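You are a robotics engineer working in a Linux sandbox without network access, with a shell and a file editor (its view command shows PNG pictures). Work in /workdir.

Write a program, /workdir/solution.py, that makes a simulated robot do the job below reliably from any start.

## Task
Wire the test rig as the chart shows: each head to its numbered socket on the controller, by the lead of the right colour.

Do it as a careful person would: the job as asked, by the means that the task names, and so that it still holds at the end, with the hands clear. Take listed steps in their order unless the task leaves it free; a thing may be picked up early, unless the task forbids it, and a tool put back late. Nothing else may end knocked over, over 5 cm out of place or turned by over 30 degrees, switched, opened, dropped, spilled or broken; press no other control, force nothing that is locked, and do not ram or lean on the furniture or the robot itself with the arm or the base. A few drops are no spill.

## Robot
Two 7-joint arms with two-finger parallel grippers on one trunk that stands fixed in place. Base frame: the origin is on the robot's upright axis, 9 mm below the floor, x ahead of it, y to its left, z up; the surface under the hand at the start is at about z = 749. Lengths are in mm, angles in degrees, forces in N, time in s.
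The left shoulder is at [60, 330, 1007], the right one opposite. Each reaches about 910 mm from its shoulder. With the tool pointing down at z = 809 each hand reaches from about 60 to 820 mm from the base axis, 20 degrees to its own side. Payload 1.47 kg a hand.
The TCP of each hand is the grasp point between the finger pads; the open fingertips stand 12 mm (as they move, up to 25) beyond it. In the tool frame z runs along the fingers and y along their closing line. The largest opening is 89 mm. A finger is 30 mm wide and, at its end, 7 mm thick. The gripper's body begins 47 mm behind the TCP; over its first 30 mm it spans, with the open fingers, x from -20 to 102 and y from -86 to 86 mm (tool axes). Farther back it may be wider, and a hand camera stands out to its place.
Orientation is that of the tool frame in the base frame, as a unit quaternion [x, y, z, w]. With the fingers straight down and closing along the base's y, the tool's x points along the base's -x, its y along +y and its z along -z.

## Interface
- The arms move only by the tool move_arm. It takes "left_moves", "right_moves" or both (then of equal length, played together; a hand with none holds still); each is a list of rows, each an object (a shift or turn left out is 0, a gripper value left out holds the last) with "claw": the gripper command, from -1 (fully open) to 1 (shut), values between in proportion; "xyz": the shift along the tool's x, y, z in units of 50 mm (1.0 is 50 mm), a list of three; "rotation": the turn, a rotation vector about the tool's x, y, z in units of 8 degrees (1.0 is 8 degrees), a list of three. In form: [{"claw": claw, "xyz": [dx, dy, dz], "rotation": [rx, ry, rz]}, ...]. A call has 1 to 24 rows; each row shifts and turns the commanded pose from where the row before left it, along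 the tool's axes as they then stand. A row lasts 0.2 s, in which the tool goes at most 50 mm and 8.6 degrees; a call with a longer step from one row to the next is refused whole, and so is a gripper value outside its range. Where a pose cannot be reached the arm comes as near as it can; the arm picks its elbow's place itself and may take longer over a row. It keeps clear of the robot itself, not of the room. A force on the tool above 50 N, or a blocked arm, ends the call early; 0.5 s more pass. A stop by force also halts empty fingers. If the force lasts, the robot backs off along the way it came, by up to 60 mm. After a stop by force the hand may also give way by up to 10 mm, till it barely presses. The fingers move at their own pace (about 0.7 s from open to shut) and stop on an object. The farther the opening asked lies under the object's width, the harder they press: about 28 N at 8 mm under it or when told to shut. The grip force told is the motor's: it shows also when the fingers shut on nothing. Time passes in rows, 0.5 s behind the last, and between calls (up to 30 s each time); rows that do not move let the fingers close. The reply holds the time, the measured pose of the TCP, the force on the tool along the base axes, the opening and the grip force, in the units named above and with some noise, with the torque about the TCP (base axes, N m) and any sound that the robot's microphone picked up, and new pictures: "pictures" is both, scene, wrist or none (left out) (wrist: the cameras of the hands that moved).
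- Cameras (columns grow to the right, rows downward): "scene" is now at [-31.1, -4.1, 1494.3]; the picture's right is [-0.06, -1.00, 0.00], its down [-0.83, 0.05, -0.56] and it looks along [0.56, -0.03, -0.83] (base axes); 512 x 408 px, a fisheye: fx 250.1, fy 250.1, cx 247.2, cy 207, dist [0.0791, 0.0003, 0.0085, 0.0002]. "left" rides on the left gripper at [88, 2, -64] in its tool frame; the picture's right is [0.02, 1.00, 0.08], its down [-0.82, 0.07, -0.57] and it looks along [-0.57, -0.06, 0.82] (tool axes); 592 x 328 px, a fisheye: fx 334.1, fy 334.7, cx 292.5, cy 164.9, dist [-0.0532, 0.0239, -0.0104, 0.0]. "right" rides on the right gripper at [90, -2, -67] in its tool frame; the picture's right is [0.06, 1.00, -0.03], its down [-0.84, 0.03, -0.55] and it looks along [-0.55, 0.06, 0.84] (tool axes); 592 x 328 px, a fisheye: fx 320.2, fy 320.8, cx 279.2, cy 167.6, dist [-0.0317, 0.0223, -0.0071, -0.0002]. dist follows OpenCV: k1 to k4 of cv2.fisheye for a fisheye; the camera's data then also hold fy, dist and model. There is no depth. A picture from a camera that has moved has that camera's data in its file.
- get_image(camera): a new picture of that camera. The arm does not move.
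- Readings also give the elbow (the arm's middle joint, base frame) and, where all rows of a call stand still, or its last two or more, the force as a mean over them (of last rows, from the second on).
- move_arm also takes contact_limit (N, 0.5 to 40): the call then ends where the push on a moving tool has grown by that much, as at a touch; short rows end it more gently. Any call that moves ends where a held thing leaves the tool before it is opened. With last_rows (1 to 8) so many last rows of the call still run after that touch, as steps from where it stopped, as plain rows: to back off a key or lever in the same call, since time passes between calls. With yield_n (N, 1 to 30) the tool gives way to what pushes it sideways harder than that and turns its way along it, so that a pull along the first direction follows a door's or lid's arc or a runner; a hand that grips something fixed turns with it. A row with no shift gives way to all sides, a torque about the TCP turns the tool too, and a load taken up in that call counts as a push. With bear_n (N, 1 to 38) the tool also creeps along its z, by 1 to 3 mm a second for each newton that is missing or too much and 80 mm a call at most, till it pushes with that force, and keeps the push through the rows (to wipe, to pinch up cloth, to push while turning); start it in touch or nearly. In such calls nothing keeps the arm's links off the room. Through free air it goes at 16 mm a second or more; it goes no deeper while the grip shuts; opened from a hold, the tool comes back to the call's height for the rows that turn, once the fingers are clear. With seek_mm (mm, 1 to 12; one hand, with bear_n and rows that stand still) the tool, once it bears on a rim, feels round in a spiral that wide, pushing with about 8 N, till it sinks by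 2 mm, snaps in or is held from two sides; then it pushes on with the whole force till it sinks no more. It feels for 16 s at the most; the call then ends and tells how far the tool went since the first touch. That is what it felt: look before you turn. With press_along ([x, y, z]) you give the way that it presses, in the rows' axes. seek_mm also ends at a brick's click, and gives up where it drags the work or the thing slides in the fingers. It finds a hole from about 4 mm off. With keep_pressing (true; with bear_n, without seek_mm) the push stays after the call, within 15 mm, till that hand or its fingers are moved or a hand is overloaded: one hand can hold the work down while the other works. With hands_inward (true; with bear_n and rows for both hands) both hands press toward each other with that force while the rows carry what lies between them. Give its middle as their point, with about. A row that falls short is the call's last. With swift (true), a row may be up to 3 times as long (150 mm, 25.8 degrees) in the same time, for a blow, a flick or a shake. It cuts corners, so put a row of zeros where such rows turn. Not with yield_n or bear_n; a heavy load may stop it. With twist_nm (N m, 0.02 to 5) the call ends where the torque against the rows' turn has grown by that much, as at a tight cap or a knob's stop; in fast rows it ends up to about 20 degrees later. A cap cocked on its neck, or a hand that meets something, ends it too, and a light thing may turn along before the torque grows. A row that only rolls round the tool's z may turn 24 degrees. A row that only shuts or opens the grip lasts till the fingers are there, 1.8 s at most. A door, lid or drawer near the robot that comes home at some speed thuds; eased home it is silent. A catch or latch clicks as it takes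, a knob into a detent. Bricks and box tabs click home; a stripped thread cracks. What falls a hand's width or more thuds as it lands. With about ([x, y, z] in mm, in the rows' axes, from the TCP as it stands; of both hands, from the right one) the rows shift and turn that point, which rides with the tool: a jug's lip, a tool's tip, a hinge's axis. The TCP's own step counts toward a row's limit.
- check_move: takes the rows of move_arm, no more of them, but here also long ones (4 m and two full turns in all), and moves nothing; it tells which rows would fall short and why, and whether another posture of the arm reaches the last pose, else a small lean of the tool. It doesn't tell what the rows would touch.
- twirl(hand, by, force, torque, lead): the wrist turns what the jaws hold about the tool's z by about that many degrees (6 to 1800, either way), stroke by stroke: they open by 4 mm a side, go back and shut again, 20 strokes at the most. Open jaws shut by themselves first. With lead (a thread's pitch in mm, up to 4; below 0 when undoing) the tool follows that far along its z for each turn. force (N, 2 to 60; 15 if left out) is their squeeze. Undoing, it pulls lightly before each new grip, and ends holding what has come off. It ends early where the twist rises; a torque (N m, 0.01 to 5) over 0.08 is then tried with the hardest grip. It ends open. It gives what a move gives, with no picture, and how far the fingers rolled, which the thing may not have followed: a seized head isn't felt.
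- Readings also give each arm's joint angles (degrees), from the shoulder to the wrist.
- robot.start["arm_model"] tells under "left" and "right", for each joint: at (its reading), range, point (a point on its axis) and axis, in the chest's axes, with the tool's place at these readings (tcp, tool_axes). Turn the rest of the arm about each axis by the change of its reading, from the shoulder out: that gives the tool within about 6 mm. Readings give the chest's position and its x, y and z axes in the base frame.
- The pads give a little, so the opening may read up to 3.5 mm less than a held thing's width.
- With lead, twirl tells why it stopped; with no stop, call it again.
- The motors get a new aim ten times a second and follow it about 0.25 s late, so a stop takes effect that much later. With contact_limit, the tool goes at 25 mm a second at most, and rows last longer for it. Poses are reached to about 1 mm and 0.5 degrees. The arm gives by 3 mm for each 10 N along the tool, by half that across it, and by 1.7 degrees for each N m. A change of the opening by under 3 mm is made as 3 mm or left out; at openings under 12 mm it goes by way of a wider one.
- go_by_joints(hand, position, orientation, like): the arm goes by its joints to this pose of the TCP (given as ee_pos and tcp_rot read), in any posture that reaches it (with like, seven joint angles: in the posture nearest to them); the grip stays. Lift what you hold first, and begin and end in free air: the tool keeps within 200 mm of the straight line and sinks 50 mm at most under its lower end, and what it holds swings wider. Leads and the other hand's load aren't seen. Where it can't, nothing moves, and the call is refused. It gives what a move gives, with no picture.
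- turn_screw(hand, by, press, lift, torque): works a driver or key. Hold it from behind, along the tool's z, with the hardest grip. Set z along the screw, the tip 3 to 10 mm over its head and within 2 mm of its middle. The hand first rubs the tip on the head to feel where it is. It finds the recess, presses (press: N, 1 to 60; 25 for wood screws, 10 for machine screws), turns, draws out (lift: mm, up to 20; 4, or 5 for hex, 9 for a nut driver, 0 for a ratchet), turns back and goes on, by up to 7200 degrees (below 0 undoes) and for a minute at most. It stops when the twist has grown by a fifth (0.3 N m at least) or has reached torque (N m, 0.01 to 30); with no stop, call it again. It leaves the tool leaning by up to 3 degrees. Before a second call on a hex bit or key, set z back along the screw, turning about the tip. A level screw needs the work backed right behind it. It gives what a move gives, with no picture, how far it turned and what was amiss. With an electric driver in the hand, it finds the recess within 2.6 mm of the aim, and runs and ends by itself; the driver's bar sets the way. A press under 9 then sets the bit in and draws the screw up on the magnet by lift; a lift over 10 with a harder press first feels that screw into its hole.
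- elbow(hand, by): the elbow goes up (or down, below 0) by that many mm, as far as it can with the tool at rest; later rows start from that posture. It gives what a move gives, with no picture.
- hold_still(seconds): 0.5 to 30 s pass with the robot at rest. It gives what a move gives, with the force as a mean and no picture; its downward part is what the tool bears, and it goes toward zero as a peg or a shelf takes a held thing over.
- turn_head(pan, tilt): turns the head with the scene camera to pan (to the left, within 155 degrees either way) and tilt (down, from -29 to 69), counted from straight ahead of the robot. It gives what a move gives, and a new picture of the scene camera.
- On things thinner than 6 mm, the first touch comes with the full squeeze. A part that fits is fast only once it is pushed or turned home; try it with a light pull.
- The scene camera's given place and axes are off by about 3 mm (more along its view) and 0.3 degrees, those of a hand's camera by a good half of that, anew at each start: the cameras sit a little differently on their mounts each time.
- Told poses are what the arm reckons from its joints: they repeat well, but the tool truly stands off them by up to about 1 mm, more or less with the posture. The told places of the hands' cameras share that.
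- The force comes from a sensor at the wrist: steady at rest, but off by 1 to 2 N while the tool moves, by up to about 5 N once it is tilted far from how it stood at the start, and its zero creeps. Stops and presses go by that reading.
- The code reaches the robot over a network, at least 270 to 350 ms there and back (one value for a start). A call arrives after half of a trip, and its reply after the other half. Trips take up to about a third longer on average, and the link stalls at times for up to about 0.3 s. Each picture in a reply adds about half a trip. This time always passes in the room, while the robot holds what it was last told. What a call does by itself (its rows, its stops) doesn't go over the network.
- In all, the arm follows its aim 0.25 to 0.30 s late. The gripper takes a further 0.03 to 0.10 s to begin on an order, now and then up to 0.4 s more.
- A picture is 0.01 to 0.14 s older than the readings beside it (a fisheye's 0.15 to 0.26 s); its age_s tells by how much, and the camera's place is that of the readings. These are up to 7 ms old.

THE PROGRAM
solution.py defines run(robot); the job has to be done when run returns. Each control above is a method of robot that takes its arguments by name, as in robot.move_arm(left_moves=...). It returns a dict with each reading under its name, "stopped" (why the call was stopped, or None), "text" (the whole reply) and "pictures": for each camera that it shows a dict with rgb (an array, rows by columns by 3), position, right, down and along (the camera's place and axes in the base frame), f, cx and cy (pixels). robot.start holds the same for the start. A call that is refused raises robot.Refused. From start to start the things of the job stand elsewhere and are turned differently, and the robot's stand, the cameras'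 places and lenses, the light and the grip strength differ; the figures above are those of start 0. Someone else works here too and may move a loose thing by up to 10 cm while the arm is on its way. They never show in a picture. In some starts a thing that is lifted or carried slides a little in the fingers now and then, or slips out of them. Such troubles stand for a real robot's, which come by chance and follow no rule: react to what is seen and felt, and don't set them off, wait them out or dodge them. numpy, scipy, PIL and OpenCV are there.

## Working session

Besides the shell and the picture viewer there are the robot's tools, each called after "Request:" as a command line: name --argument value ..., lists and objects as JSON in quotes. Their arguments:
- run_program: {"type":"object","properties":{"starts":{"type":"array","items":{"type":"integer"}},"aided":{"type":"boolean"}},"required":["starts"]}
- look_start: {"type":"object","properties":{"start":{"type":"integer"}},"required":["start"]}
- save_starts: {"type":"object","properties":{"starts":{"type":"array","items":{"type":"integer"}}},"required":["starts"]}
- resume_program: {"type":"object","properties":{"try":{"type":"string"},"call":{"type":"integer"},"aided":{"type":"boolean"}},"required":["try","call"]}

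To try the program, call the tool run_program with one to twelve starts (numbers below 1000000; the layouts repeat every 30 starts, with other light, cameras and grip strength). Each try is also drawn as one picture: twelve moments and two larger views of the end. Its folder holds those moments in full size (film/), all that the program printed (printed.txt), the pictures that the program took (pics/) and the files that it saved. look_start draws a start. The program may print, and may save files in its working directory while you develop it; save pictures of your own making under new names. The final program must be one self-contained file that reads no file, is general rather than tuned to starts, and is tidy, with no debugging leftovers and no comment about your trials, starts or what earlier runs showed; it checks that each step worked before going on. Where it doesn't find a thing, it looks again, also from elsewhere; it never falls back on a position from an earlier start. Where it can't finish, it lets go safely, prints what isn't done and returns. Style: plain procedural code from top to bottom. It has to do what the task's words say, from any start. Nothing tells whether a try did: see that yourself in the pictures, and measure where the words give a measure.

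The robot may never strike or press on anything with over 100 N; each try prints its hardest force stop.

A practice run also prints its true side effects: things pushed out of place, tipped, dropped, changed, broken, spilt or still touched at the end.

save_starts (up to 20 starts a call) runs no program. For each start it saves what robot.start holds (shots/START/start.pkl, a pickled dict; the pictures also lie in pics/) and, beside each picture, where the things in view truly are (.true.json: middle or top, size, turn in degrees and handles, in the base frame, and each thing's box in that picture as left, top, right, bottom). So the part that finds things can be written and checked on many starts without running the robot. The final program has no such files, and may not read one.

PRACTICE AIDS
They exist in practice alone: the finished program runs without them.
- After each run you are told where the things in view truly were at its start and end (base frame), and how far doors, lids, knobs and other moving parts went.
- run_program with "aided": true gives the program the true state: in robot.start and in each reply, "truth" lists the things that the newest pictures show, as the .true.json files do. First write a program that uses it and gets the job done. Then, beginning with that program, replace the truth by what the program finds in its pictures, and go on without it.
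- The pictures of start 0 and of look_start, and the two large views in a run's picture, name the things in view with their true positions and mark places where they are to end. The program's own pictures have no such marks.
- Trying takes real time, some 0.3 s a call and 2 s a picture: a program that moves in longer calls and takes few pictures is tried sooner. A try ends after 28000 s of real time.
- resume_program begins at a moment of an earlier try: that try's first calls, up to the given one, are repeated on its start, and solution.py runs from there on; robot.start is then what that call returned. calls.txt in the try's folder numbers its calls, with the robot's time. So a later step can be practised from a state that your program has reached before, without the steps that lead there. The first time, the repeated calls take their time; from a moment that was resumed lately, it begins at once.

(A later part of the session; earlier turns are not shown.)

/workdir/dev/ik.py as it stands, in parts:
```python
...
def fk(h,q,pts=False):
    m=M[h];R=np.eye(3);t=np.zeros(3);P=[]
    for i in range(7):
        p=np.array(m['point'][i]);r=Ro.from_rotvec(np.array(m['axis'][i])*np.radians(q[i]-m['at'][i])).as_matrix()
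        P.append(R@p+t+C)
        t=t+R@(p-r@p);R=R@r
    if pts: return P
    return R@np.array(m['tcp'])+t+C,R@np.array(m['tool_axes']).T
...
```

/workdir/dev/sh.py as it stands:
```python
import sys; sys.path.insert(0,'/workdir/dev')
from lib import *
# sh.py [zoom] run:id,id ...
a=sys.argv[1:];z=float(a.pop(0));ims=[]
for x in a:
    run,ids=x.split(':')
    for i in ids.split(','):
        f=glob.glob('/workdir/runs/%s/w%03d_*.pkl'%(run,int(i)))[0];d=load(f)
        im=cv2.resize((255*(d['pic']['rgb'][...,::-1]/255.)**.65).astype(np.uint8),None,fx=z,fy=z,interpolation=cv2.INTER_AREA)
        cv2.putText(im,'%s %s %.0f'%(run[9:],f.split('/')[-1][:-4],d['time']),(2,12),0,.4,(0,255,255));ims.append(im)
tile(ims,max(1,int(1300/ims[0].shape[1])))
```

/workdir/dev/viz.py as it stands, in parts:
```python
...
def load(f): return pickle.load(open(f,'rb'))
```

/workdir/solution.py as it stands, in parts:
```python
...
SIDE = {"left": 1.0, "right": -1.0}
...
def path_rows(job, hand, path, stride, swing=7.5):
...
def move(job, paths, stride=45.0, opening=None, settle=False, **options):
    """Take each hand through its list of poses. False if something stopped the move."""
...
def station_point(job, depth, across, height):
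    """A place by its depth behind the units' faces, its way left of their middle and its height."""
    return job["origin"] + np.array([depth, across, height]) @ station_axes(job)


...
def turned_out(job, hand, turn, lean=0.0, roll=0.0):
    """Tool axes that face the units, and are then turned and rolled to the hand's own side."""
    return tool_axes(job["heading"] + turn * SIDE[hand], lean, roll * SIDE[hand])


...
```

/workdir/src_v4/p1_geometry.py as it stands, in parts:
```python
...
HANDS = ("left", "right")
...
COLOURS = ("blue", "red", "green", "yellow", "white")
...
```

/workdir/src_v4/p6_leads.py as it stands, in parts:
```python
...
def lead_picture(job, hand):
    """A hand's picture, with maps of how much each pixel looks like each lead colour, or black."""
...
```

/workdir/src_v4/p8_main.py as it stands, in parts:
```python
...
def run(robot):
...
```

```bash
cd /workdir && cat dev/lib.py && cat > dev/tride.py <<'EOF'
import sys; sys.path.insert(0,'/workdir/dev')
from lib import *
from multiprocessing import Pool
def one(run):
    out=[]
    fs=sorted(glob.glob(run+'/w*_survey_leads.pkl'))
    grp={h:[] for h in HANDS}
    for f in fs:
        d=load(f);h=d['hand'];job=d['job']
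        job['now']={'pictures':{h:d['pic']},'time':0}
        pic=maps_of(job,h,d['pic'])
        grp[h].append(pic)
        if len(grp[h])==3:
            v=[int(np.min([p['maps'][c] for p in grp[h]],axis=0).sum()) for c in COLOURS]
            out.append((run[-11:],d['pic']['id'],h,int(d['time']),v));grp[h]=[]
    return out
def maps_of(job,h,pic):
    g=lead_picture.__globals__; old=g['wrist_picture']; g['wrist_picture']=lambda j,hh:pic
    r=lead_picture(job,h); g['wrist_picture']=old; return r
if __name__=='__main__':
    runs=sorted(glob.glob('/workdir/runs/'+sys.argv[1]))
    with Pool(4) as p: res=sum(p.map(one,runs),[])
    pickle.dump(res,open('/workdir/tmp/ride.pkl','wb'))
    a=np.array([r[4] for r in res]);print(len(a));print(np.percentile(a,[50,90,99,100],axis=0))
    for r in res:
        if max(r[4][:4])>150 or r[4][4]>600: print(r)
EOF
nproc; timeout 550 python3 dev/tride.py '019_*' | head -60
```

```text
import glob
exec(''.join(open(f).read() for f in sorted(glob.glob('/workdir/src/p*.py'))))
from viz import *
np.set_printoptions(precision=1,suppress=True,linewidth=200)
def station(job):
    rows=job['rows']; hd=(rows["left"]["heading"] + rows["right"]["heading"]) / 2
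    return (rows["left"]["centre"] + rows["right"]["centre"]) / 2 - 77.5 * UP, hd
def truths(s,run='009'):
    T={}
    for f in glob.glob(f'/workdir/runs/{run}_start{s}/w*.pkl'):
        for t in load(f)['pic'].get('truth') or []:
            if 'plug' in t['name']: T[(t['name'],tuple(np.round(np.array(t['centre'])/30)))]=t
    out=[]
    for t in T.values():
        if all(np.linalg.norm(np.subtract(t['centre'],o['centre']))>5 for o in out): out.append(t)
    return out
def mkjob(d):
    job=dict(d['job']);rows=job['rows']
    job.setdefault("heading",(rows["left"]["heading"] + rows["right"]["heading"]) / 2)
    job.setdefault("origin",np.mean([rows[hand]["centre"] - unit_size(rows, hand, "height") * UP for hand in HANDS], axis=0))
    job.setdefault('seated',set()); job.setdefault('sockets',{})
    return job
def asleads(d):
    job=mkjob(d);job['bench colour']=dict(d['job'].get('bench colour',{}))
    lead_picture.__globals__['wrist_picture']=lambda j,h:d['pic']
    return job,lead_picture(job,d['hand'])
def drawn(pic,F,z=1):
    im=cv2.resize((255*(pic['rgb'][...,::-1]/255.)**.7).astype(np.uint8),None,fx=z,fy=z,interpolation=cv2.INTER_CUBIC)
    for m,c,p in F:
        a,b=((project(pic,p[:3]+np.outer([-24,24],plug_axis(p)))+.5)*z).astype(int)
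        cv2.line(im,tuple(a),tuple(b),(255,0,255),1);cv2.circle(im,tuple(b),3,(255,0,255),1);cv2.putText(im,'%s%d'%(c[0],m*100),tuple(b+5),0,.4,(0,255,255))
    return im
2
552
[[   0.     0.     0.     0.  2200.5]
 [   0.     0.     0.    19.  7320.1]
 [ 383.    31.4   17.5  146.9 8998.4]
 [ 671.   460.   535.  1639.  9660. ]]
('/019_start1', 19, 'left', 33, [0, 0, 0, 5, 2349])
('/019_start1', 20, 'right', 33, [0, 0, 0, 0, 1637])
('/019_start1', 27, 'left', 111, [0, 0, 0, 68, 2457])
('/019_start1', 28, 'right', 111, [0, 0, 0, 0, 920])
('/019_start1', 33, 'left', 175, [0, 0, 0, 31, 2500])
('/019_start1', 34, 'right', 175, [0, 0, 0, 0, 1671])
('/019_start1', 39, 'left', 190, [0, 0, 0, 8, 2227])
('/019_start1', 40, 'right', 190, [0, 0, 0, 0, 1749])
('/019_start1', 47, 'left', 271, [0, 0, 0, 56, 2264])
('/019_start1', 48, 'right', 271, [0, 0, 0, 0, 1270])
('/019_start1', 55, 'left', 350, [0, 0, 0, 37, 2355])
('/019_start1', 56, 'right', 350, [0, 0, 0, 0, 1837])
('/019_start1', 63, 'left', 435, [0, 0, 0, 3, 2221])
('/019_start1', 64, 'right', 435, [0, 0, 0, 0, 2040])
('/019_start1', 73, 'left', 522, [0, 0, 0, 61, 2085])
('/019_start1', 74, 'right', 522, [0, 0, 0, 0, 1173])
('/019_start1', 84, 'left', 647, [0, 0, 0, 36, 2109])
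('/019_start1', 85, 'right', 647, [0, 0, 0, 0, 1795])
('/019_start1', 94, 'left', 741, [0, 0, 0, 3, 2204])
('/019_start1', 95, 'right', 741, [0, 0, 0, 0, 1983])
('/019_start1', 104, 'left', 838, [0, 0, 0, 54, 2239])
('/019_start1', 105, 'right', 838, [0, 0, 0, 0, 1218])
('/019_start1', 112, 'left', 921, [0, 0, 0, 26, 2202])
('/019_start1', 113, 'right', 921, [0, 0, 0, 0, 1767])
('/019_start1', 120, 'left', 980, [0, 0, 0, 3, 2007])
('/019_start1', 121, 'right', 980, [0, 0, 0, 0, 1681])
('/019_start1', 128, 'left', 1058, [0, 0, 0, 60, 2181])
('/019_start1', 129, 'right', 1058, [0, 0, 0, 0, 1072])
('/019_start1', 136, 'left', 1133, [0, 0, 0, 23, 2333])
('/019_start1', 137, 'right', 1133, [0, 0, 0, 0, 1542])
('/019_start1', 144, 'left', 1206, [0, 0, 0, 1, 2174])
('/019_start1', 145, 'right', 1206, [0, 0, 0, 0, 1806])
('/019_start1', 152, 'left', 1279, [0, 0, 0, 45, 2288])
('/019_start1', 153, 'right', 1279, [0, 0, 0, 0, 1173])
('/019_start1', 160, 'left', 1355, [0, 0, 0, 34, 2429])
('/019_start1', 161, 'right', 1355, [0, 0, 0, 0, 1859])
('/019_start1', 170, 'left', 1444, [0, 0, 0, 2, 2164])
('/019_start1', 171, 'right', 1444, [0, 0, 0, 0, 1556])
('/019_start1', 178, 'left', 1519, [0, 0, 0, 45, 2225])
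('/019_start1', 179, 'right', 1519, [0, 0, 0, 0, 1052])
('/019_start1', 186, 'left', 1592, [0, 0, 0, 29, 2459])
('/019_start1', 187, 'right', 1592, [0, 0, 0, 0, 1539])
('/019_start1', 194, 'left', 1668, [0, 0, 0, 2, 2119])
('/019_start1', 195, 'right', 1668, [0, 0, 0, 0, 1653])
('/019_start1', 205, 'left', 1766, [0, 0, 0, 64, 2121])
('/019_start1', 206, 'right', 1766, [0, 0, 0, 0, 615])
('/019_start1', 213, 'left', 1846, [0, 0, 0, 45, 2334])
('/019_start1', 214, 'right', 1846, [0, 0, 0, 0, 1241])
('/019_start1', 223, 'left', 1949, [0, 0, 0, 1, 2384])
('/019_start1', 224, 'right', 1949, [0, 0, 0, 0, 1356])
('/019_start1', 231, 'left', 2038, [0, 0, 0, 69, 2250])
('/019_start1', 239, 'left', 2122, [0, 0, 0, 30, 2377])
('/019_start1', 240, 'right', 2122, [0, 0, 0, 0, 1033])
('/019_start1', 249, 'left', 2211, [0, 0, 0, 9, 2442])
('/019_start1', 250, 'right', 2211, [0, 0, 0, 0, 1250])Traceback (most recent call last):
  File "/workdir/dev/tride.py", line 26, in <module>
    if max(r[4][:4])>150 or r[4][4]>600: print(r)
                                         ~~~~~^^^
BrokenPipeError: [Errno 32] Broken pipe
```

```bash
cd /workdir && python3 -c "
import pickle
for r in pickle.load(open('tmp/ride.pkl','rb')):
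    if max(r[4][:4])>120: print(*r)
"
```

```text
019_start16 27 left 115 [587, 37, 35, 68, 2112]
019_start16 28 right 115 [658, 175, 126, 941, 7621]
019_start16 134 left 986 [553, 26, 1, 47, 2163]
019_start16 135 right 986 [671, 211, 230, 1361, 8244]
019_start16 155 left 1098 [260, 7, 0, 105, 2100]
019_start16 156 right 1098 [510, 246, 535, 1419, 9219]
019_start16 161 left 1110 [336, 38, 2, 177, 2759]
019_start16 162 right 1110 [432, 460, 136, 1639, 9356]
/019_start5 20 right 38 [0, 0, 0, 144, 2594]
/019_start5 42 right 211 [0, 0, 0, 121, 3046]
/019_start5 70 right 474 [0, 0, 0, 129, 2663]
/019_start5 110 right 749 [0, 0, 0, 150, 2098]
/019_start5 138 right 996 [0, 0, 0, 127, 1995]
```

```bash
cd /workdir && ls runs/019_start16 | sed -n '1,60p' | tr '\n' ' ' | cut -c1-1500; grep -n '!' runs/019_start16/log.txt | cut -c1-200 | head -20; ls runs/019_start3/film; tail -12 runs/019_start3/log.txt | cut -c1-250
```

```text
calls.txt film film.png log.txt pics printed.txt solution.py w001_left_prepare.pkl w002_right_prepare.pkl w003_left_prepare.pkl w004_right_prepare.pkl w005_left_survey_units.pkl w006_right_survey_units.pkl w007_left_survey_units.pkl w008_right_survey_units.pkl w009_left_survey_units.pkl w010_right_survey_units.pkl w011_left_survey_units.pkl w012_right_survey_units.pkl w013_left_survey_units.pkl w014_right_survey_units.pkl w015_left_survey_leads.pkl w016_right_survey_leads.pkl w017_left_survey_leads.pkl w018_right_survey_leads.pkl w019_left_survey_leads.pkl w020_right_survey_leads.pkl w021_left_spot_again.pkl w022_left_spot_again.pkl w023_left_survey_leads.pkl w024_right_survey_leads.pkl w025_left_survey_leads.pkl w026_right_survey_leads.pkl w027_left_survey_leads.pkl w028_right_survey_leads.pkl w029_left_spot_again.pkl w030_left_spot_again.pkl w031_left_sight_socket.pkl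 w032_left_sight_socket.pkl w033_left_do_step.pkl w034_left_check_sockets.pkl w035_right_check_sockets.pkl w036_left_check_sockets.pkl w037_right_check_sockets.pkl w038_left_check_sockets.pkl w039_right_check_sockets.pkl w040_left_check_sockets.pkl w041_right_check_sockets.pkl w042_left_check_sockets.pkl w043_right_check_sockets.pkl w044_left_survey_leads.pkl w045_right_survey_leads.pkl w046_left_survey_leads.pkl w047_right_survey_leads.pkl w048_left_survey_leads.pkl w049_right_survey_leads.pkl w050_left_survey_leads.pkl w051_right_survey_leads.pkl w052_left_survey_leads.pkl w053_right_survey_leads.pkl 
30: 175.4     ! push_home ['heard: snap']
65: 263.6     ! lift_lead ['stopped in row 2 (left hand): the force on the tool changed by as much as was asked']
66: 266.5     ! lift_lead ['stopped in row 1 (left hand): the force on the tool changed by as much as was asked']
67: 270.3     ! lay_down ['stopped in row 3 (left hand): the force on the tool changed by as much as was asked']
80: 337.7     ! shift_lead ['stopped in row 2 (right hand): the force on the tool changed by as much as was asked']
93: 413.8     ! shift_lead ['stopped in row 2 (left hand): the force on the tool changed by as much as was asked']
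106: 485.7     ! lift_lead ['stopped in row 3 (left hand): the force on the tool changed by as much as was asked']
107: 489.4     ! lift_lead ['stopped in row 1 (left hand): the force on the tool changed by as much as was asked']
108: 493.3     ! lay_down ['stopped in row 3 (left hand): the force on the tool changed by as much as was asked']
121: 562.9     ! shift_lead ['stopped in row 1 (left hand): the force on the tool changed by as much as was asked']
134: 639.5     ! shift_lead ['stopped in row 2 (left hand): the force on the tool changed by as much as was asked']
147: 714.0     ! lift_lead ['stopped in row 3 (left hand): the force on the tool changed by as much as was asked']
148: 718.5     ! lift_lead ['stopped in row 1 (left hand): the force on the tool changed by as much as was asked']
161: 789.7     ! shift_lead ['stopped in row 1 (left hand): the force on the tool changed by as much as was asked']
174: 873.1     ! shift_lead ['stopped in row 8 (right hand): the force on the tool changed by as much as was asked']
187: 939.0     ! lift_lead ['heard: pop']
204:1054.2     ! push_home ['heard: snap']
238:1143.0     ! lift_lead ['stopped in row 2 (left hand): the force on the tool changed by as much as was asked']
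239:1145.8     ! lift_lead ['stopped in row 1 (left hand): the force on the tool changed by as much as was asked']
240:1148.3     ! lay_down ['stopped in row 1 (left hand): the force on the tool changed by as much as was asked']
00_0s.png
01_45s.png
02_113s.png
03_171s.png
04_298s.png
05_482s.png
06_766s.png
07_1000s.png
08_1231s.png
09_1444s.png
10_1804s.png
11_2140s.png
2058.0   pic 262 survey_leads
2061.7   pic 264 survey_leads
2061.7 plugs {'rb': [-276, -98, -161], 'rr': [-204, -254, -80], 'rg': [-80, -288, -64], 'ry': [-236, -132, -83], 'rw': [-104, -285, -74]} {}
2061.7 STEP ('left', 'blue') cable shift [-133.   85.    7.] [60.  3.] 399 crowd 0.0
2072.1   pic 265 spot_again yellow plug [615.0, 218.0, 833.0] tilt 91 in tool [-107.4 -167.2   94.4]
2072.1 spot 0.74 [501.6 164.4 743.5  59.5   3.4]
2075.8   pic 266 spot_again white plug [620.0, 158.0, 832.0] tilt 94 in tool [ -64.1 -104.5    8.4]
2075.8 spot 0.65 [501.7 164.3 743.5  59.4   3.4]
2075.8 crossed [501.8 164.5 743.1  59.4   3.1] over lying 3.9
2083.2 down 0.6
2086.2 grip 3.3 held [-8.4  0.1 25.4] angles [59.2  0.1 -0.1]
2139.7 END [('left', 'blue'), ('right', 'blue'), ('right', 'green'), ('right', 'red'), ('right', 'white'), ('right', 'yellow')] steps 30
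```

```bash
cd /workdir && python3 dev/sh.py 0.7 019_start16:23,25,27,24,26,28 && python3 -c "
import pickle,glob,numpy as np
np.set_printoptions(precision=0,suppress=True)
for i in range(23,29):
    d=pickle.load(open(glob.glob('runs/019_start16/w%03d*'%i)[0],'rb'));print(i,d['time'],d['pic']['tool'][0])
"; sed -n 1,22p runs/019_start16/log.txt | cut -c1-220; awk '$0~/./' runs/019_start16/calls.txt | sed -n 36,62p | cut -c1-160
```

```text
23 110.1 [ 628.  266. 1003.]
24 110.1 [ 614.  -46. 1004.]
25 112.9 [ 603.  288. 1018.]
26 112.9 [ 597.  -59. 1015.]
27 115.2 [ 600.  290. 1023.]
28 115.2 [ 597.  -60. 1018.]
  21.4 {'left': {'centre': array([739.7, 294.4, 839.2]), 'heading': -2.464344169744911, 'pitch': 61.04408046812663}, 'right': {'centre': array([723.2, -84.4, 807. ]), 'heading': -2.837235954636651, 'pitch': 54.1354323932
  26.9   pic 16 survey_leads
  29.4   pic 18 survey_leads
  33.0   pic 20 survey_leads
  33.0 plugs {'lb': [-86, 194, 81], 'rb': [-100, -445, -78], 'lr': [-277, 187, 77], 'rr': [-240, -406, -109], 'lg': [-46, 378, 77], 'rg': [-56, -252, -78], 'ly': [-243, 162, 86], 'ry': [-134, -387, -94], 'lw': [-190, 361
  33.0 STEP ('left', 'green') cable shift [-72. 250.   3.] [76. -0.] 130 crowd 0.0
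  46.9   pic 21 spot_again white plug [559.0, 475.0, 751.0] tilt 90 in tool [-93.2  41.8 175.1]
  46.9 spot 0.79 [671.8 358.2 747.3  77.1  -0.4]
  50.5   pic 22 spot_again blue plug [655.0, 305.0, 751.0] tilt 90 in tool [47.2  4.9 90.2]
  50.5 spot 0.71 [671.  358.4 747.3  75.6  -0.4]
  50.5 crossed [670.7 357.3 749.3  75.6  -4. ] over lying 2.9
  57.9 down 0.1
  60.6 grip 3.6 held [-8.3  0.7 23.6] angles [75.5  0.1 -0.1]
 110.1   pic 24 survey_leads
 112.9   pic 26 survey_leads
 115.2   pic 28 survey_leads
 115.2 plugs {'lb': [-88, 194, 81], 'rb': [-104, -447, -79], 'lr': [-277, 187, 78], 'rr': [-242, -408, -109], 'lg': [-196, 301, 117], 'rg': [-57, -241, -79], 'ly': [-244, 163, 85], 'ry': [-135, -388, -96], 'lw': [-191, 3
 115.2 STEP ('left', 'blue') plug seat [-89. 195.   7.] [81.  0.] 0 crowd 0.07
 128.4   pic 29 spot_again yellow plug [495.0, 280.0, 752.0] tilt 90 in tool [ 39.6  56.7 173.7]
 128.4 spot 0.96 [652.5 304.5 750.7  82.6   0. ]
 132.0   pic 30 spot_again blue plug [652.0, 305.0, 752.0] tilt 90 in tool [-8.5 -0.4 87.4]
 132.0 spot 1.0 [652.  305.3 750.7  85.3   0. ]
36 60.6 s move_arm
37 67.3 s move_arm
38 67.6 s check_move
39 79.4 s move_arm
40 80.6 s move_arm
41 82.1 s move_arm
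42 83.6 s move_arm
43 84.7 s move_arm
44 91.5 s move_arm
45 93.4 s move_arm
46 105.7 s move_arm
47 110.1 s move_arm
48 112.9 s move_arm
49 115.2 s move_arm
50 122.9 s check_move
51 124.0 s move_arm
52 124.4 s check_move
53 124.8 s check_move
54 128.4 s move_arm
55 128.8 s get_image
56 129.4 s check_move
57 129.8 s check_move
58 132.0 s move_arm
59 132.4 s get_image
60 133.1 s check_move
61 136.3 s move_arm
62 138.3 s move_arm
```

View /workdir/tmp/a.png

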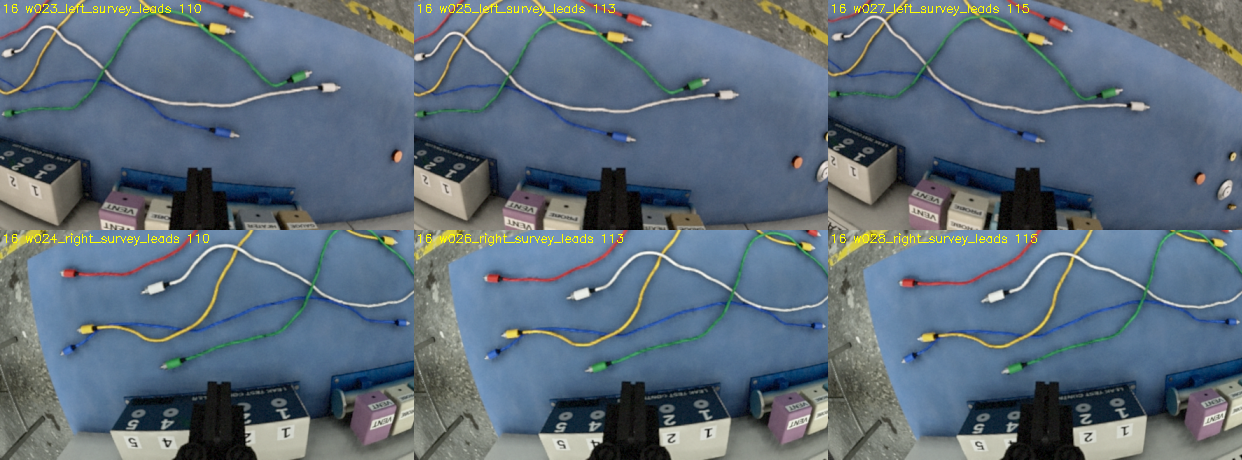

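```bash
cd /workdir && cat dev/exp9.py; cp solution.py tmp/solution_v4.py; cat > dev/exp10.py <<'EOF'

def run(robot):
    d = pickle.load(open("/workdir/runs/019_start16/w023_left_survey_leads.pkl", "rb")) if 0 else None
    job = {"robot": robot, "now": robot.start}
    _J[0] = job
    job["origin"] = np.array(ORIGIN); job["heading"] = HEADING
    shift = -35
    print(robot.start["text"][:900])
    for depth, across, height, turn, lean in ((-240, 230 - shift, 330, 12, -6), (-150 + shift, 230 + shift, 350, 80, 0)):
        views = {hand: [(station_point(job, depth, across * SIDE[hand], height), turned_out(job, hand, turn, lean))] for hand in HANDS}
        rows = {hand + "_moves": path_rows(job, hand, views[hand], 45.0) for hand in HANDS}
        print(robot.check_move(**rows)["text"][:600])
        move(job, views, opening=0, settle=True)
        print([views[h][0][0] for h in HANDS], job["now"]["stopped"], [l for l in job["now"]["text"].split("\n") if not any(k in l for k in ("force", "moment", "chest", "opening", "rot"))])
EOF
python3 - <<'EOF'
import pickle
d=pickle.load(open("/workdir/runs/019_start16/w023_left_survey_leads.pkl","rb"))
open('/workdir/tmp/c.py','w').write("ORIGIN=%r\nHEADING=%r\n"%([float(x) for x in d['job']['origin']],float(d['job']['heading'])))
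EOF
cat src/p*.py dev/hooks.py tmp/c.py dev/exp10.py > solution.py
```

```text
def run(robot):
    n = 83 if robot.start["time"] < 600 else 174
    d = pickle.load(open("/workdir/runs/016_start16/w%03d_left_plug_in.pkl" % n, "rb"))
    job = dict(d["job"], robot=robot, now=robot.start); _J[0] = job
    hand = "left"; ahead = direction(job["rows"][hand]["heading"]); S = station_axes(job)
    p0, axes = pose(job, hand); p0 = p0 + 14 * ahead; tip = np.array([-28.5, 0, 18]); t0 = p0 + axes @ tip
    def show(tag=""):
        r = job["now"]; p, R = pose(job, hand)
        note(tag, (p + R @ tip - t0) @ S.T, np.array(r.get(hand + "_mean force", r[hand + "_ft_force"])) @ S.T, tool_angles(hand, R), r[hand + "_opening"])
    move(job, {hand: [(p0 - 3 * ahead, axes)]}, stride=6, settle=True); show()
    for force, lean in ((6, 0), (14, 0), (20, 0), (26, 0), (26, 5), (26, 5), (26, 5), (26, 5)):
        a = ahead @ pose(job, hand)[1]
        play(job, {hand: [{"xyz": (a / 1000).tolist(), "rotation": [0, -lean / 80, 0]}] * 10}, bear_n=force, yield_n=1.5, press_along=a.tolist(), about=tip.tolist()); show((force, lean))
        if "snap" in job["now"]["text"]: break
    wrist_picture(job, hand)
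    let_go(job, hand)
    wrist_picture(job, hand)
```

Request:
resume_program --try "019_start16" --call 47

```text
start 16: the program ran to its end; ended at 116 s after 4 calls; force stops 0; side effects: none; picture: runs/020_start16/film.png
truly, at the start (base frame, mm): blue lead middle [606.0, -14.0, 747.0]; blue plug middle [655.0, 305.0, 751.0], turned 169.0 degrees; blue plug middle [610.0, -335.0, 751.0], turned 11.0 degrees; red lead middle [444.0, 10.0, 744.0]; red plug middle [464.0, 306.0, 751.0], turned -12.0 degrees; red plug middle [473.0, -290.0, 751.0], turned 160.0 degrees; green lead middle [675.0, 169.0, 747.0]; green plug middle [703.0, 486.0, 751.0], turned 169.0 degrees; green plug middle [663.0, -145.0, 751.0], turned 12.0 degrees; yellow lead middle [526.0, 1.0, 748.0]; yellow plug middle [497.0, 279.0, 752.0], turned 178.0 degrees; yellow plug middle [579.0, -276.0, 751.0], turned 175.0 degrees; white lead middle [567.0, 163.0, 748.0]; white plug middle [559.0, 475.0, 751.0], turned -170.0 degrees; white plug middle [541.0, -134.0, 751.0], turned 5.0 degrees
truly, at the end (base frame, mm): blue lead middle [606.0, -14.0, 747.0]; blue plug middle [652.0, 305.0, 752.0], turned -7.0 degrees; blue plug middle [609.0, -335.0, 752.0], turned 11.0 degrees; red lead middle [444.0, 10.0, 744.0]; red plug middle [464.0, 306.0, 751.0], turned -12.0 degrees; red plug middle [473.0, -290.0, 751.0], turned 160.0 degrees; green lead middle [565.0, 146.0, 751.0]; green plug middle [550.0, 415.0, 752.0], turned -152.0 degrees; green plug middle [663.0, -132.0, 752.0], turned 10.0 degrees; yellow lead middle [526.0, 1.0, 748.0]; yellow plug middle [495.0, 280.0, 752.0], turned -4.0 degrees; yellow plug middle [579.0, -276.0, 751.0], turned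 175.0 degrees; white lead middle [567.0, 163.0, 748.0]; white plug middle [559.0, 475.0, 751.0], turned -170.0 degrees; white plug middle [541.0, -134.0, 751.0], turned 5.0 degrees
.06, -0.03]
left_opening: 0.0
left_finger_force: 22.4
left_joint angles: [-5.5, 36.5, 18.6, 59.8, -7.2, 99.7, -164.0]
left_elbow: [275.1, 333.9, 1213.1]
right_ee_pos: [613.6, -45.4, 1004.4]
right_tcp_rot: [0.093, 0.988, 0.014, -0.126]
right_ft_force: [-0.9, 1.1, 0.1]
right_mean force: [-0.87, 1.14, 0.26]
right_moment: [-0.13, -0.13, 0.01]
right_opening: 0.0
right_finger_force: 22.7
right_joint angles: [28.6, 59.6, -29.6, 19.9, 34.0, 115.1, -147.9]
right_elbow: [315.2, -221.0, 1116.0]
left joints allow a turn about the tool's z of: [10.0, -360.0]
right joints allow a turn about the tool's z of: [0.0, 0.0]
chest position: [0.2, -0.0, 1006.9]
chest axes: [[1.0, 0.0, 0.0], [0.0, 1.0, 0.0], [0.0, 0.0, 1.0]]
head 
right hand would fall short: row 1, 2, 3, 4, 5 (row 1: joint 4 at its end (1 is at the shoulder); short by 12.0 mm and 1.0 degrees; another posture of the arm reaches the last pose)
[array([ 504. ,  380.8, 1073.9]), array([ 479.4, -148.6, 1073.9])] None ['time: 113.2', 'left_ee_pos: [603.1, 287.9, 1017.7]', 'left_joint angles: [-39.7, 52.6, 83.3, 68.7, -45.1, 108.6, -142.9]', 'left_elbow: [275.1, 441.0, 1179.9]', 'right_ee_pos: [596.8, -58.8, 1014.0]', 'right_joint angles: [19.8, 68.8, -42.1, -3.9, 52.5, 125.4, -141.4]', 'right_elbow: [342.0, -266.1, 1076.9]', 'right hand out of reach, approached as far as the arm can: row 1 (row 1: joint 4 at its end (1 is at the shoulder); short by 12.0 mm and 1.0 degrees)', "left joints allow a turn about the tool's z of: [40.0, -340.0]", "right joints allow a turn about the tool's z of: [310.0, -30.0]", 'head pan, tilt: [3.0, 45.1]']
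right hand would fall short: row 1, 2, 3, 4, 5, 6, 7, 8, 9, 11 (row 1: joint 4 at its end (1 is at the shoulder); short by 7.0 mm and 5.0 degrees; another posture of the arm reaches the last pose)
[array([ 555.7,  308.3, 1093.9]), array([ 537.6,  -81.2, 1093.9])] None ['time: 115.4', 'left_ee_pos: [599.5, 289.7, 1023.6]', 'left_joint angles: [-42.9, 51.1, 84.1, 71.8, -43.1, 106.1, -136.9]', 'left_elbow: [264.9, 448.9, 1187.1]', 'right_ee_pos: [596.9, -59.7, 1016.9]', 'right_joint angles: [19.7, 68.5, -41.8, -3.7, 52.6, 125.4, -139.9]', 'right_elbow: [341.9, -266.0, 1078.1]', 'right hand out of reach, approached as far as the arm can: row 1 (row 1: joint 4 at its end (1 is at the shoulder); short by 7.0 mm and 5.0 degrees)', "left joints allow a turn about the tool's z of: [40.0, -330.0]", "right joints allow a turn about the tool's z of: [310.0, -30.0]", 'head pan, tilt: [3.0, 45.1]']
```

```bash
cd /workdir && cp tmp/solution_v4.py solution.py && cat dev/ik.py | head -40; python3 - <<'EOF'
import pickle,numpy as np,glob
from scipy.spatial.transform import Rotation as R
np.set_printoptions(precision=1,suppress=True,linewidth=200)
s=pickle.load(open('shots/16/start.pkl','rb'))
m=s['arm_model']['right']
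print(m)
EOF
for f in runs/0{09,1*}_start*/log.txt; do grep -m1 -o "'right': {'centre': array([^)]*)" $f | sed "s|^|$(dirname $f | sed 's/.*start//') |"; done | sort -n -u -k1,1 | sed "s/'right': {'centre': array//" | tr '\n' ';'
```

```text
import pickle,numpy as np
from scipy.spatial.transform import Rotation as Ro
from scipy.optimize import least_squares
D=pickle.load(open('/workdir/shots/0/start.pkl','rb'));M=D['arm_model'];C=np.array(D['chest position'])
def fk(h,q,pts=False):
    m=M[h];R=np.eye(3);t=np.zeros(3);P=[]
    for i in range(7):
        p=np.array(m['point'][i]);r=Ro.from_rotvec(np.array(m['axis'][i])*np.radians(q[i]-m['at'][i])).as_matrix()
        P.append(R@p+t+C)
        t=t+R@(p-r@p);R=R@r
    if pts: return P
    return R@np.array(m['tcp'])+t+C,R@np.array(m['tool_axes']).T
def ik(h,p,R,q0):
    lo,hi=np.array(M[h]['range']).T
    def f(q):
        a,B=fk(h,q);return np.r_[a-p,200*Ro.from_matrix(B.T@R).as_rotvec(),.002*(q-q0)]
    s=least_squares(f,np.clip(q0,lo+1,hi-1),bounds=(lo,hi));return s.x,np.linalg.norm(s.fun[:6])
{'at': [43.53, -12.55, -4.75, 106.24, -1.0, 86.18, -141.0], 'range': [[-175.0, 175.0], [-116.0, 118.0], [-175.0, 175.0], [-3.0, 181.0], [-175.0, 175.0], [-95.0, 178.0], [-175.0, 175.0]], 'point': [[60.0, -330.0, 0.0], [60.0, -330.0, 0.0], [13.9, -373.8, 286.0], [53.9, -341.8, 297.4], [324.4, -124.8, 352.4], [324.4, -124.8, 352.4], [383.6, -76.9, 255.5]], 'axis': [[0.0, 0.0, 1.0], [-0.6888, 0.725, 0.0], [-0.1575, -0.1496, 0.9761], [-0.6278, 0.7782, 0.018], [0.7759, 0.6275, -0.0651], [-0.6288, 0.7776, 0.0007], [0.0009, 0.0015, -1.0]], 'slides': [False, False, False, False, False, False, False], 'tcp': [383.7, -76.7, 105.7], 'tool_axes': [[-1.0, 0.0007, -0.0009], [0.0006, 1.0, 0.0015], [0.0009, 0.0015, -1.0]]}
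0 ([ 572.8, -185.1,  808.2]);1 ([569.6, -81.5, 808.4]);2 ([ 531. , -127.2,  806.6]);3 ([657. , -97.3, 801.6]);4 ([ 509.8, -161.8,  798.8]);5 ([531.1, -50.8, 789.3]);6 ([ 541.1, -108.4,  792.1]);7 ([606.4, -47.8, 793.5]);8 ([600.6, -88.8, 790.4]);9 ([ 611.4, -251.9,  792.3]);10 ([635.1, -14.2, 798.1]);11 ([594.2, -58.6, 802.5]);12 ([ 635.1, -128.5,  790.8]);15 ([543. ,  20.9, 800.1]);16 ([722.6, -83.9, 808.2]);18 ([ 534.9, -112.5,  796. ]);20 ([ 649.1, -116. ,  795.6]);28 ([ 598.6, -185.8,  793.9]);
```

```bash
cd /workdir && python3 - <<'EOF'
import sys; sys.path.insert(0,'dev')
from ik import *
import json,glob
np.set_printoptions(precision=0,suppress=True,linewidth=200)
for j4 in (-3,5,10,15,20,25,30,40,50,60):
    P=fk('right',[28.6,59.6,-29.6,j4,34,115,-148],True);print(j4,round(np.linalg.norm(P[5]-P[0]),1),end='; ')
print()
for q in ([28.6,59.6,-29.6,19.9,34,115,-148],[20,-40,-30,130,-20,85,-160],[20,-40,-30,130,-20,85,-60]):
    p,R=fk('right',q);P=fk('right',q,True);print((P[5]-p)@R)
for s in range(30):
    f=glob.glob(f'shots/{s}/pics/*scene*.true.json')
    if not f: continue
    T=json.load(open(f[0]));T=T if isinstance(T,list) else T.get('things',T)
    print(s,[(t['name'][:10],t.get('centre') or t.get('middle') or t.get('top')) for t in T if 'plug' not in t['name'] and 'lead' not in t['name'] and ('rig' in t['name'] or 'contr' in t['name'])])
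EOF
```

```text
-3 632.4; 5 640.9; 10 644.7; 15 647.2; 20 648.6; 25 648.7; 30 647.6; 40 641.6; 50 630.9; 60 615.3; 
[  64.  -40. -247.]
[  71.  -26. -247.]
[ -38.  -66. -247.]
0 []
1 []
2 []
3 []
4 []
5 []
6 []
7 []
8 []
9 []
10 []
11 []
12 []
13 []
14 []
15 []
16 []
17 []
18 []
19 []
20 []
21 []
22 []
23 []
24 []
25 []
26 []
27 []
28 []
29 []
```

```bash
cd /workdir && python3 - <<'EOF'
import json,glob,numpy as np
for s in range(30):
    P=[]
    for f in glob.glob(f'shots/{s}/pics/*.true.json'):
        T=json.load(open(f));T=T if isinstance(T,list) else list(T.values())[0]
        P+=[t.get('centre') or t.get('middle') for t in T if 'lead' in t['name'] or 'plug' in t['name']]
    P=np.array(P);print(s,np.median(P[:,0]).round(),((P[:,1].max()+P[:,1].min())/2).round(),end=' | ')
EOF
```

```text
Traceback (most recent call last):
  File "<stdin>", line 6, in <module>
TypeError: 'float' object is not iterable
```

```bash
cd /workdir && head -c 500 shots/3/pics/000_scene.true.json; echo; python3 - <<'EOF'
import json,glob,numpy as np
for s in range(30):
    P=[]
    for f in glob.glob(f'shots/{s}/pics/*.true.json'):
        T=json.load(open(f));T=[v for v in T.values() if isinstance(v,list)][0]
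        P+=[t.get('centre') or t.get('middle') for t in T if 'lead' in t['name'] or 'plug' in t['name']]
    P=np.array(P);print(s,np.median(P[:,0]).round(),((P[:,1].max()+P[:,1].min())/2).round(),end=' | ')
EOF
```

```text
{"time_s": 0.0, "things": [{"name": "blue lead", "centre": [629.0, -32.0, 742.0], "corners": [[639.0, -273.0, 741.0], [684.0, -300.0, 745.0], [613.0, 252.0, 746.0], [613.0, 252.0, 746.0]], "top_z": 747.0, "box": [238, 131, 377, 159]}, {"name": "blue plug", "centre": [600.0, 270.0, 746.0], "size": [14.0, 14.0, 49.0], "yaw": -109.0, "tilt": 88, "foot_top_z": [738.0, 754.0]}, {"name": "blue plug", "centre": [703.0, -311.0, 745.0], "size": [14.0, 14.0, 49.0], "yaw": 60.0, "tilt": 90, "foot_top_z": [
0 493.0 -8.0 | 1 397.0 110.0 | 2 377.0 4.0 | 3 579.0 92.0 | 4 354.0 14.0 | 5 391.0 144.0 | 6 424.0 82.0 | 7 483.0 109.0 | 8 478.0 52.0 | 9 527.0 -70.0 | 10 496.0 132.0 | 11 427.0 97.0 | 12 471.0 53.0 | 13 511.0 86.0 | 14 433.0 26.0 | 15 399.0 166.0 | 16 567.0 76.0 | 17 356.0 -11.0 | 18 419.0 45.0 | 19 408.0 73.0 | 20 539.0 63.0 | 21 479.0 34.0 | 22 512.0 120.0 | 23 446.0 75.0 | 24 344.0 -0.0 | 25 417.0 120.0 | 26 415.0 206.0 | 27 418.0 12.0 | 28 470.0 -44.0 | 29 421.0 36.0 | 
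```

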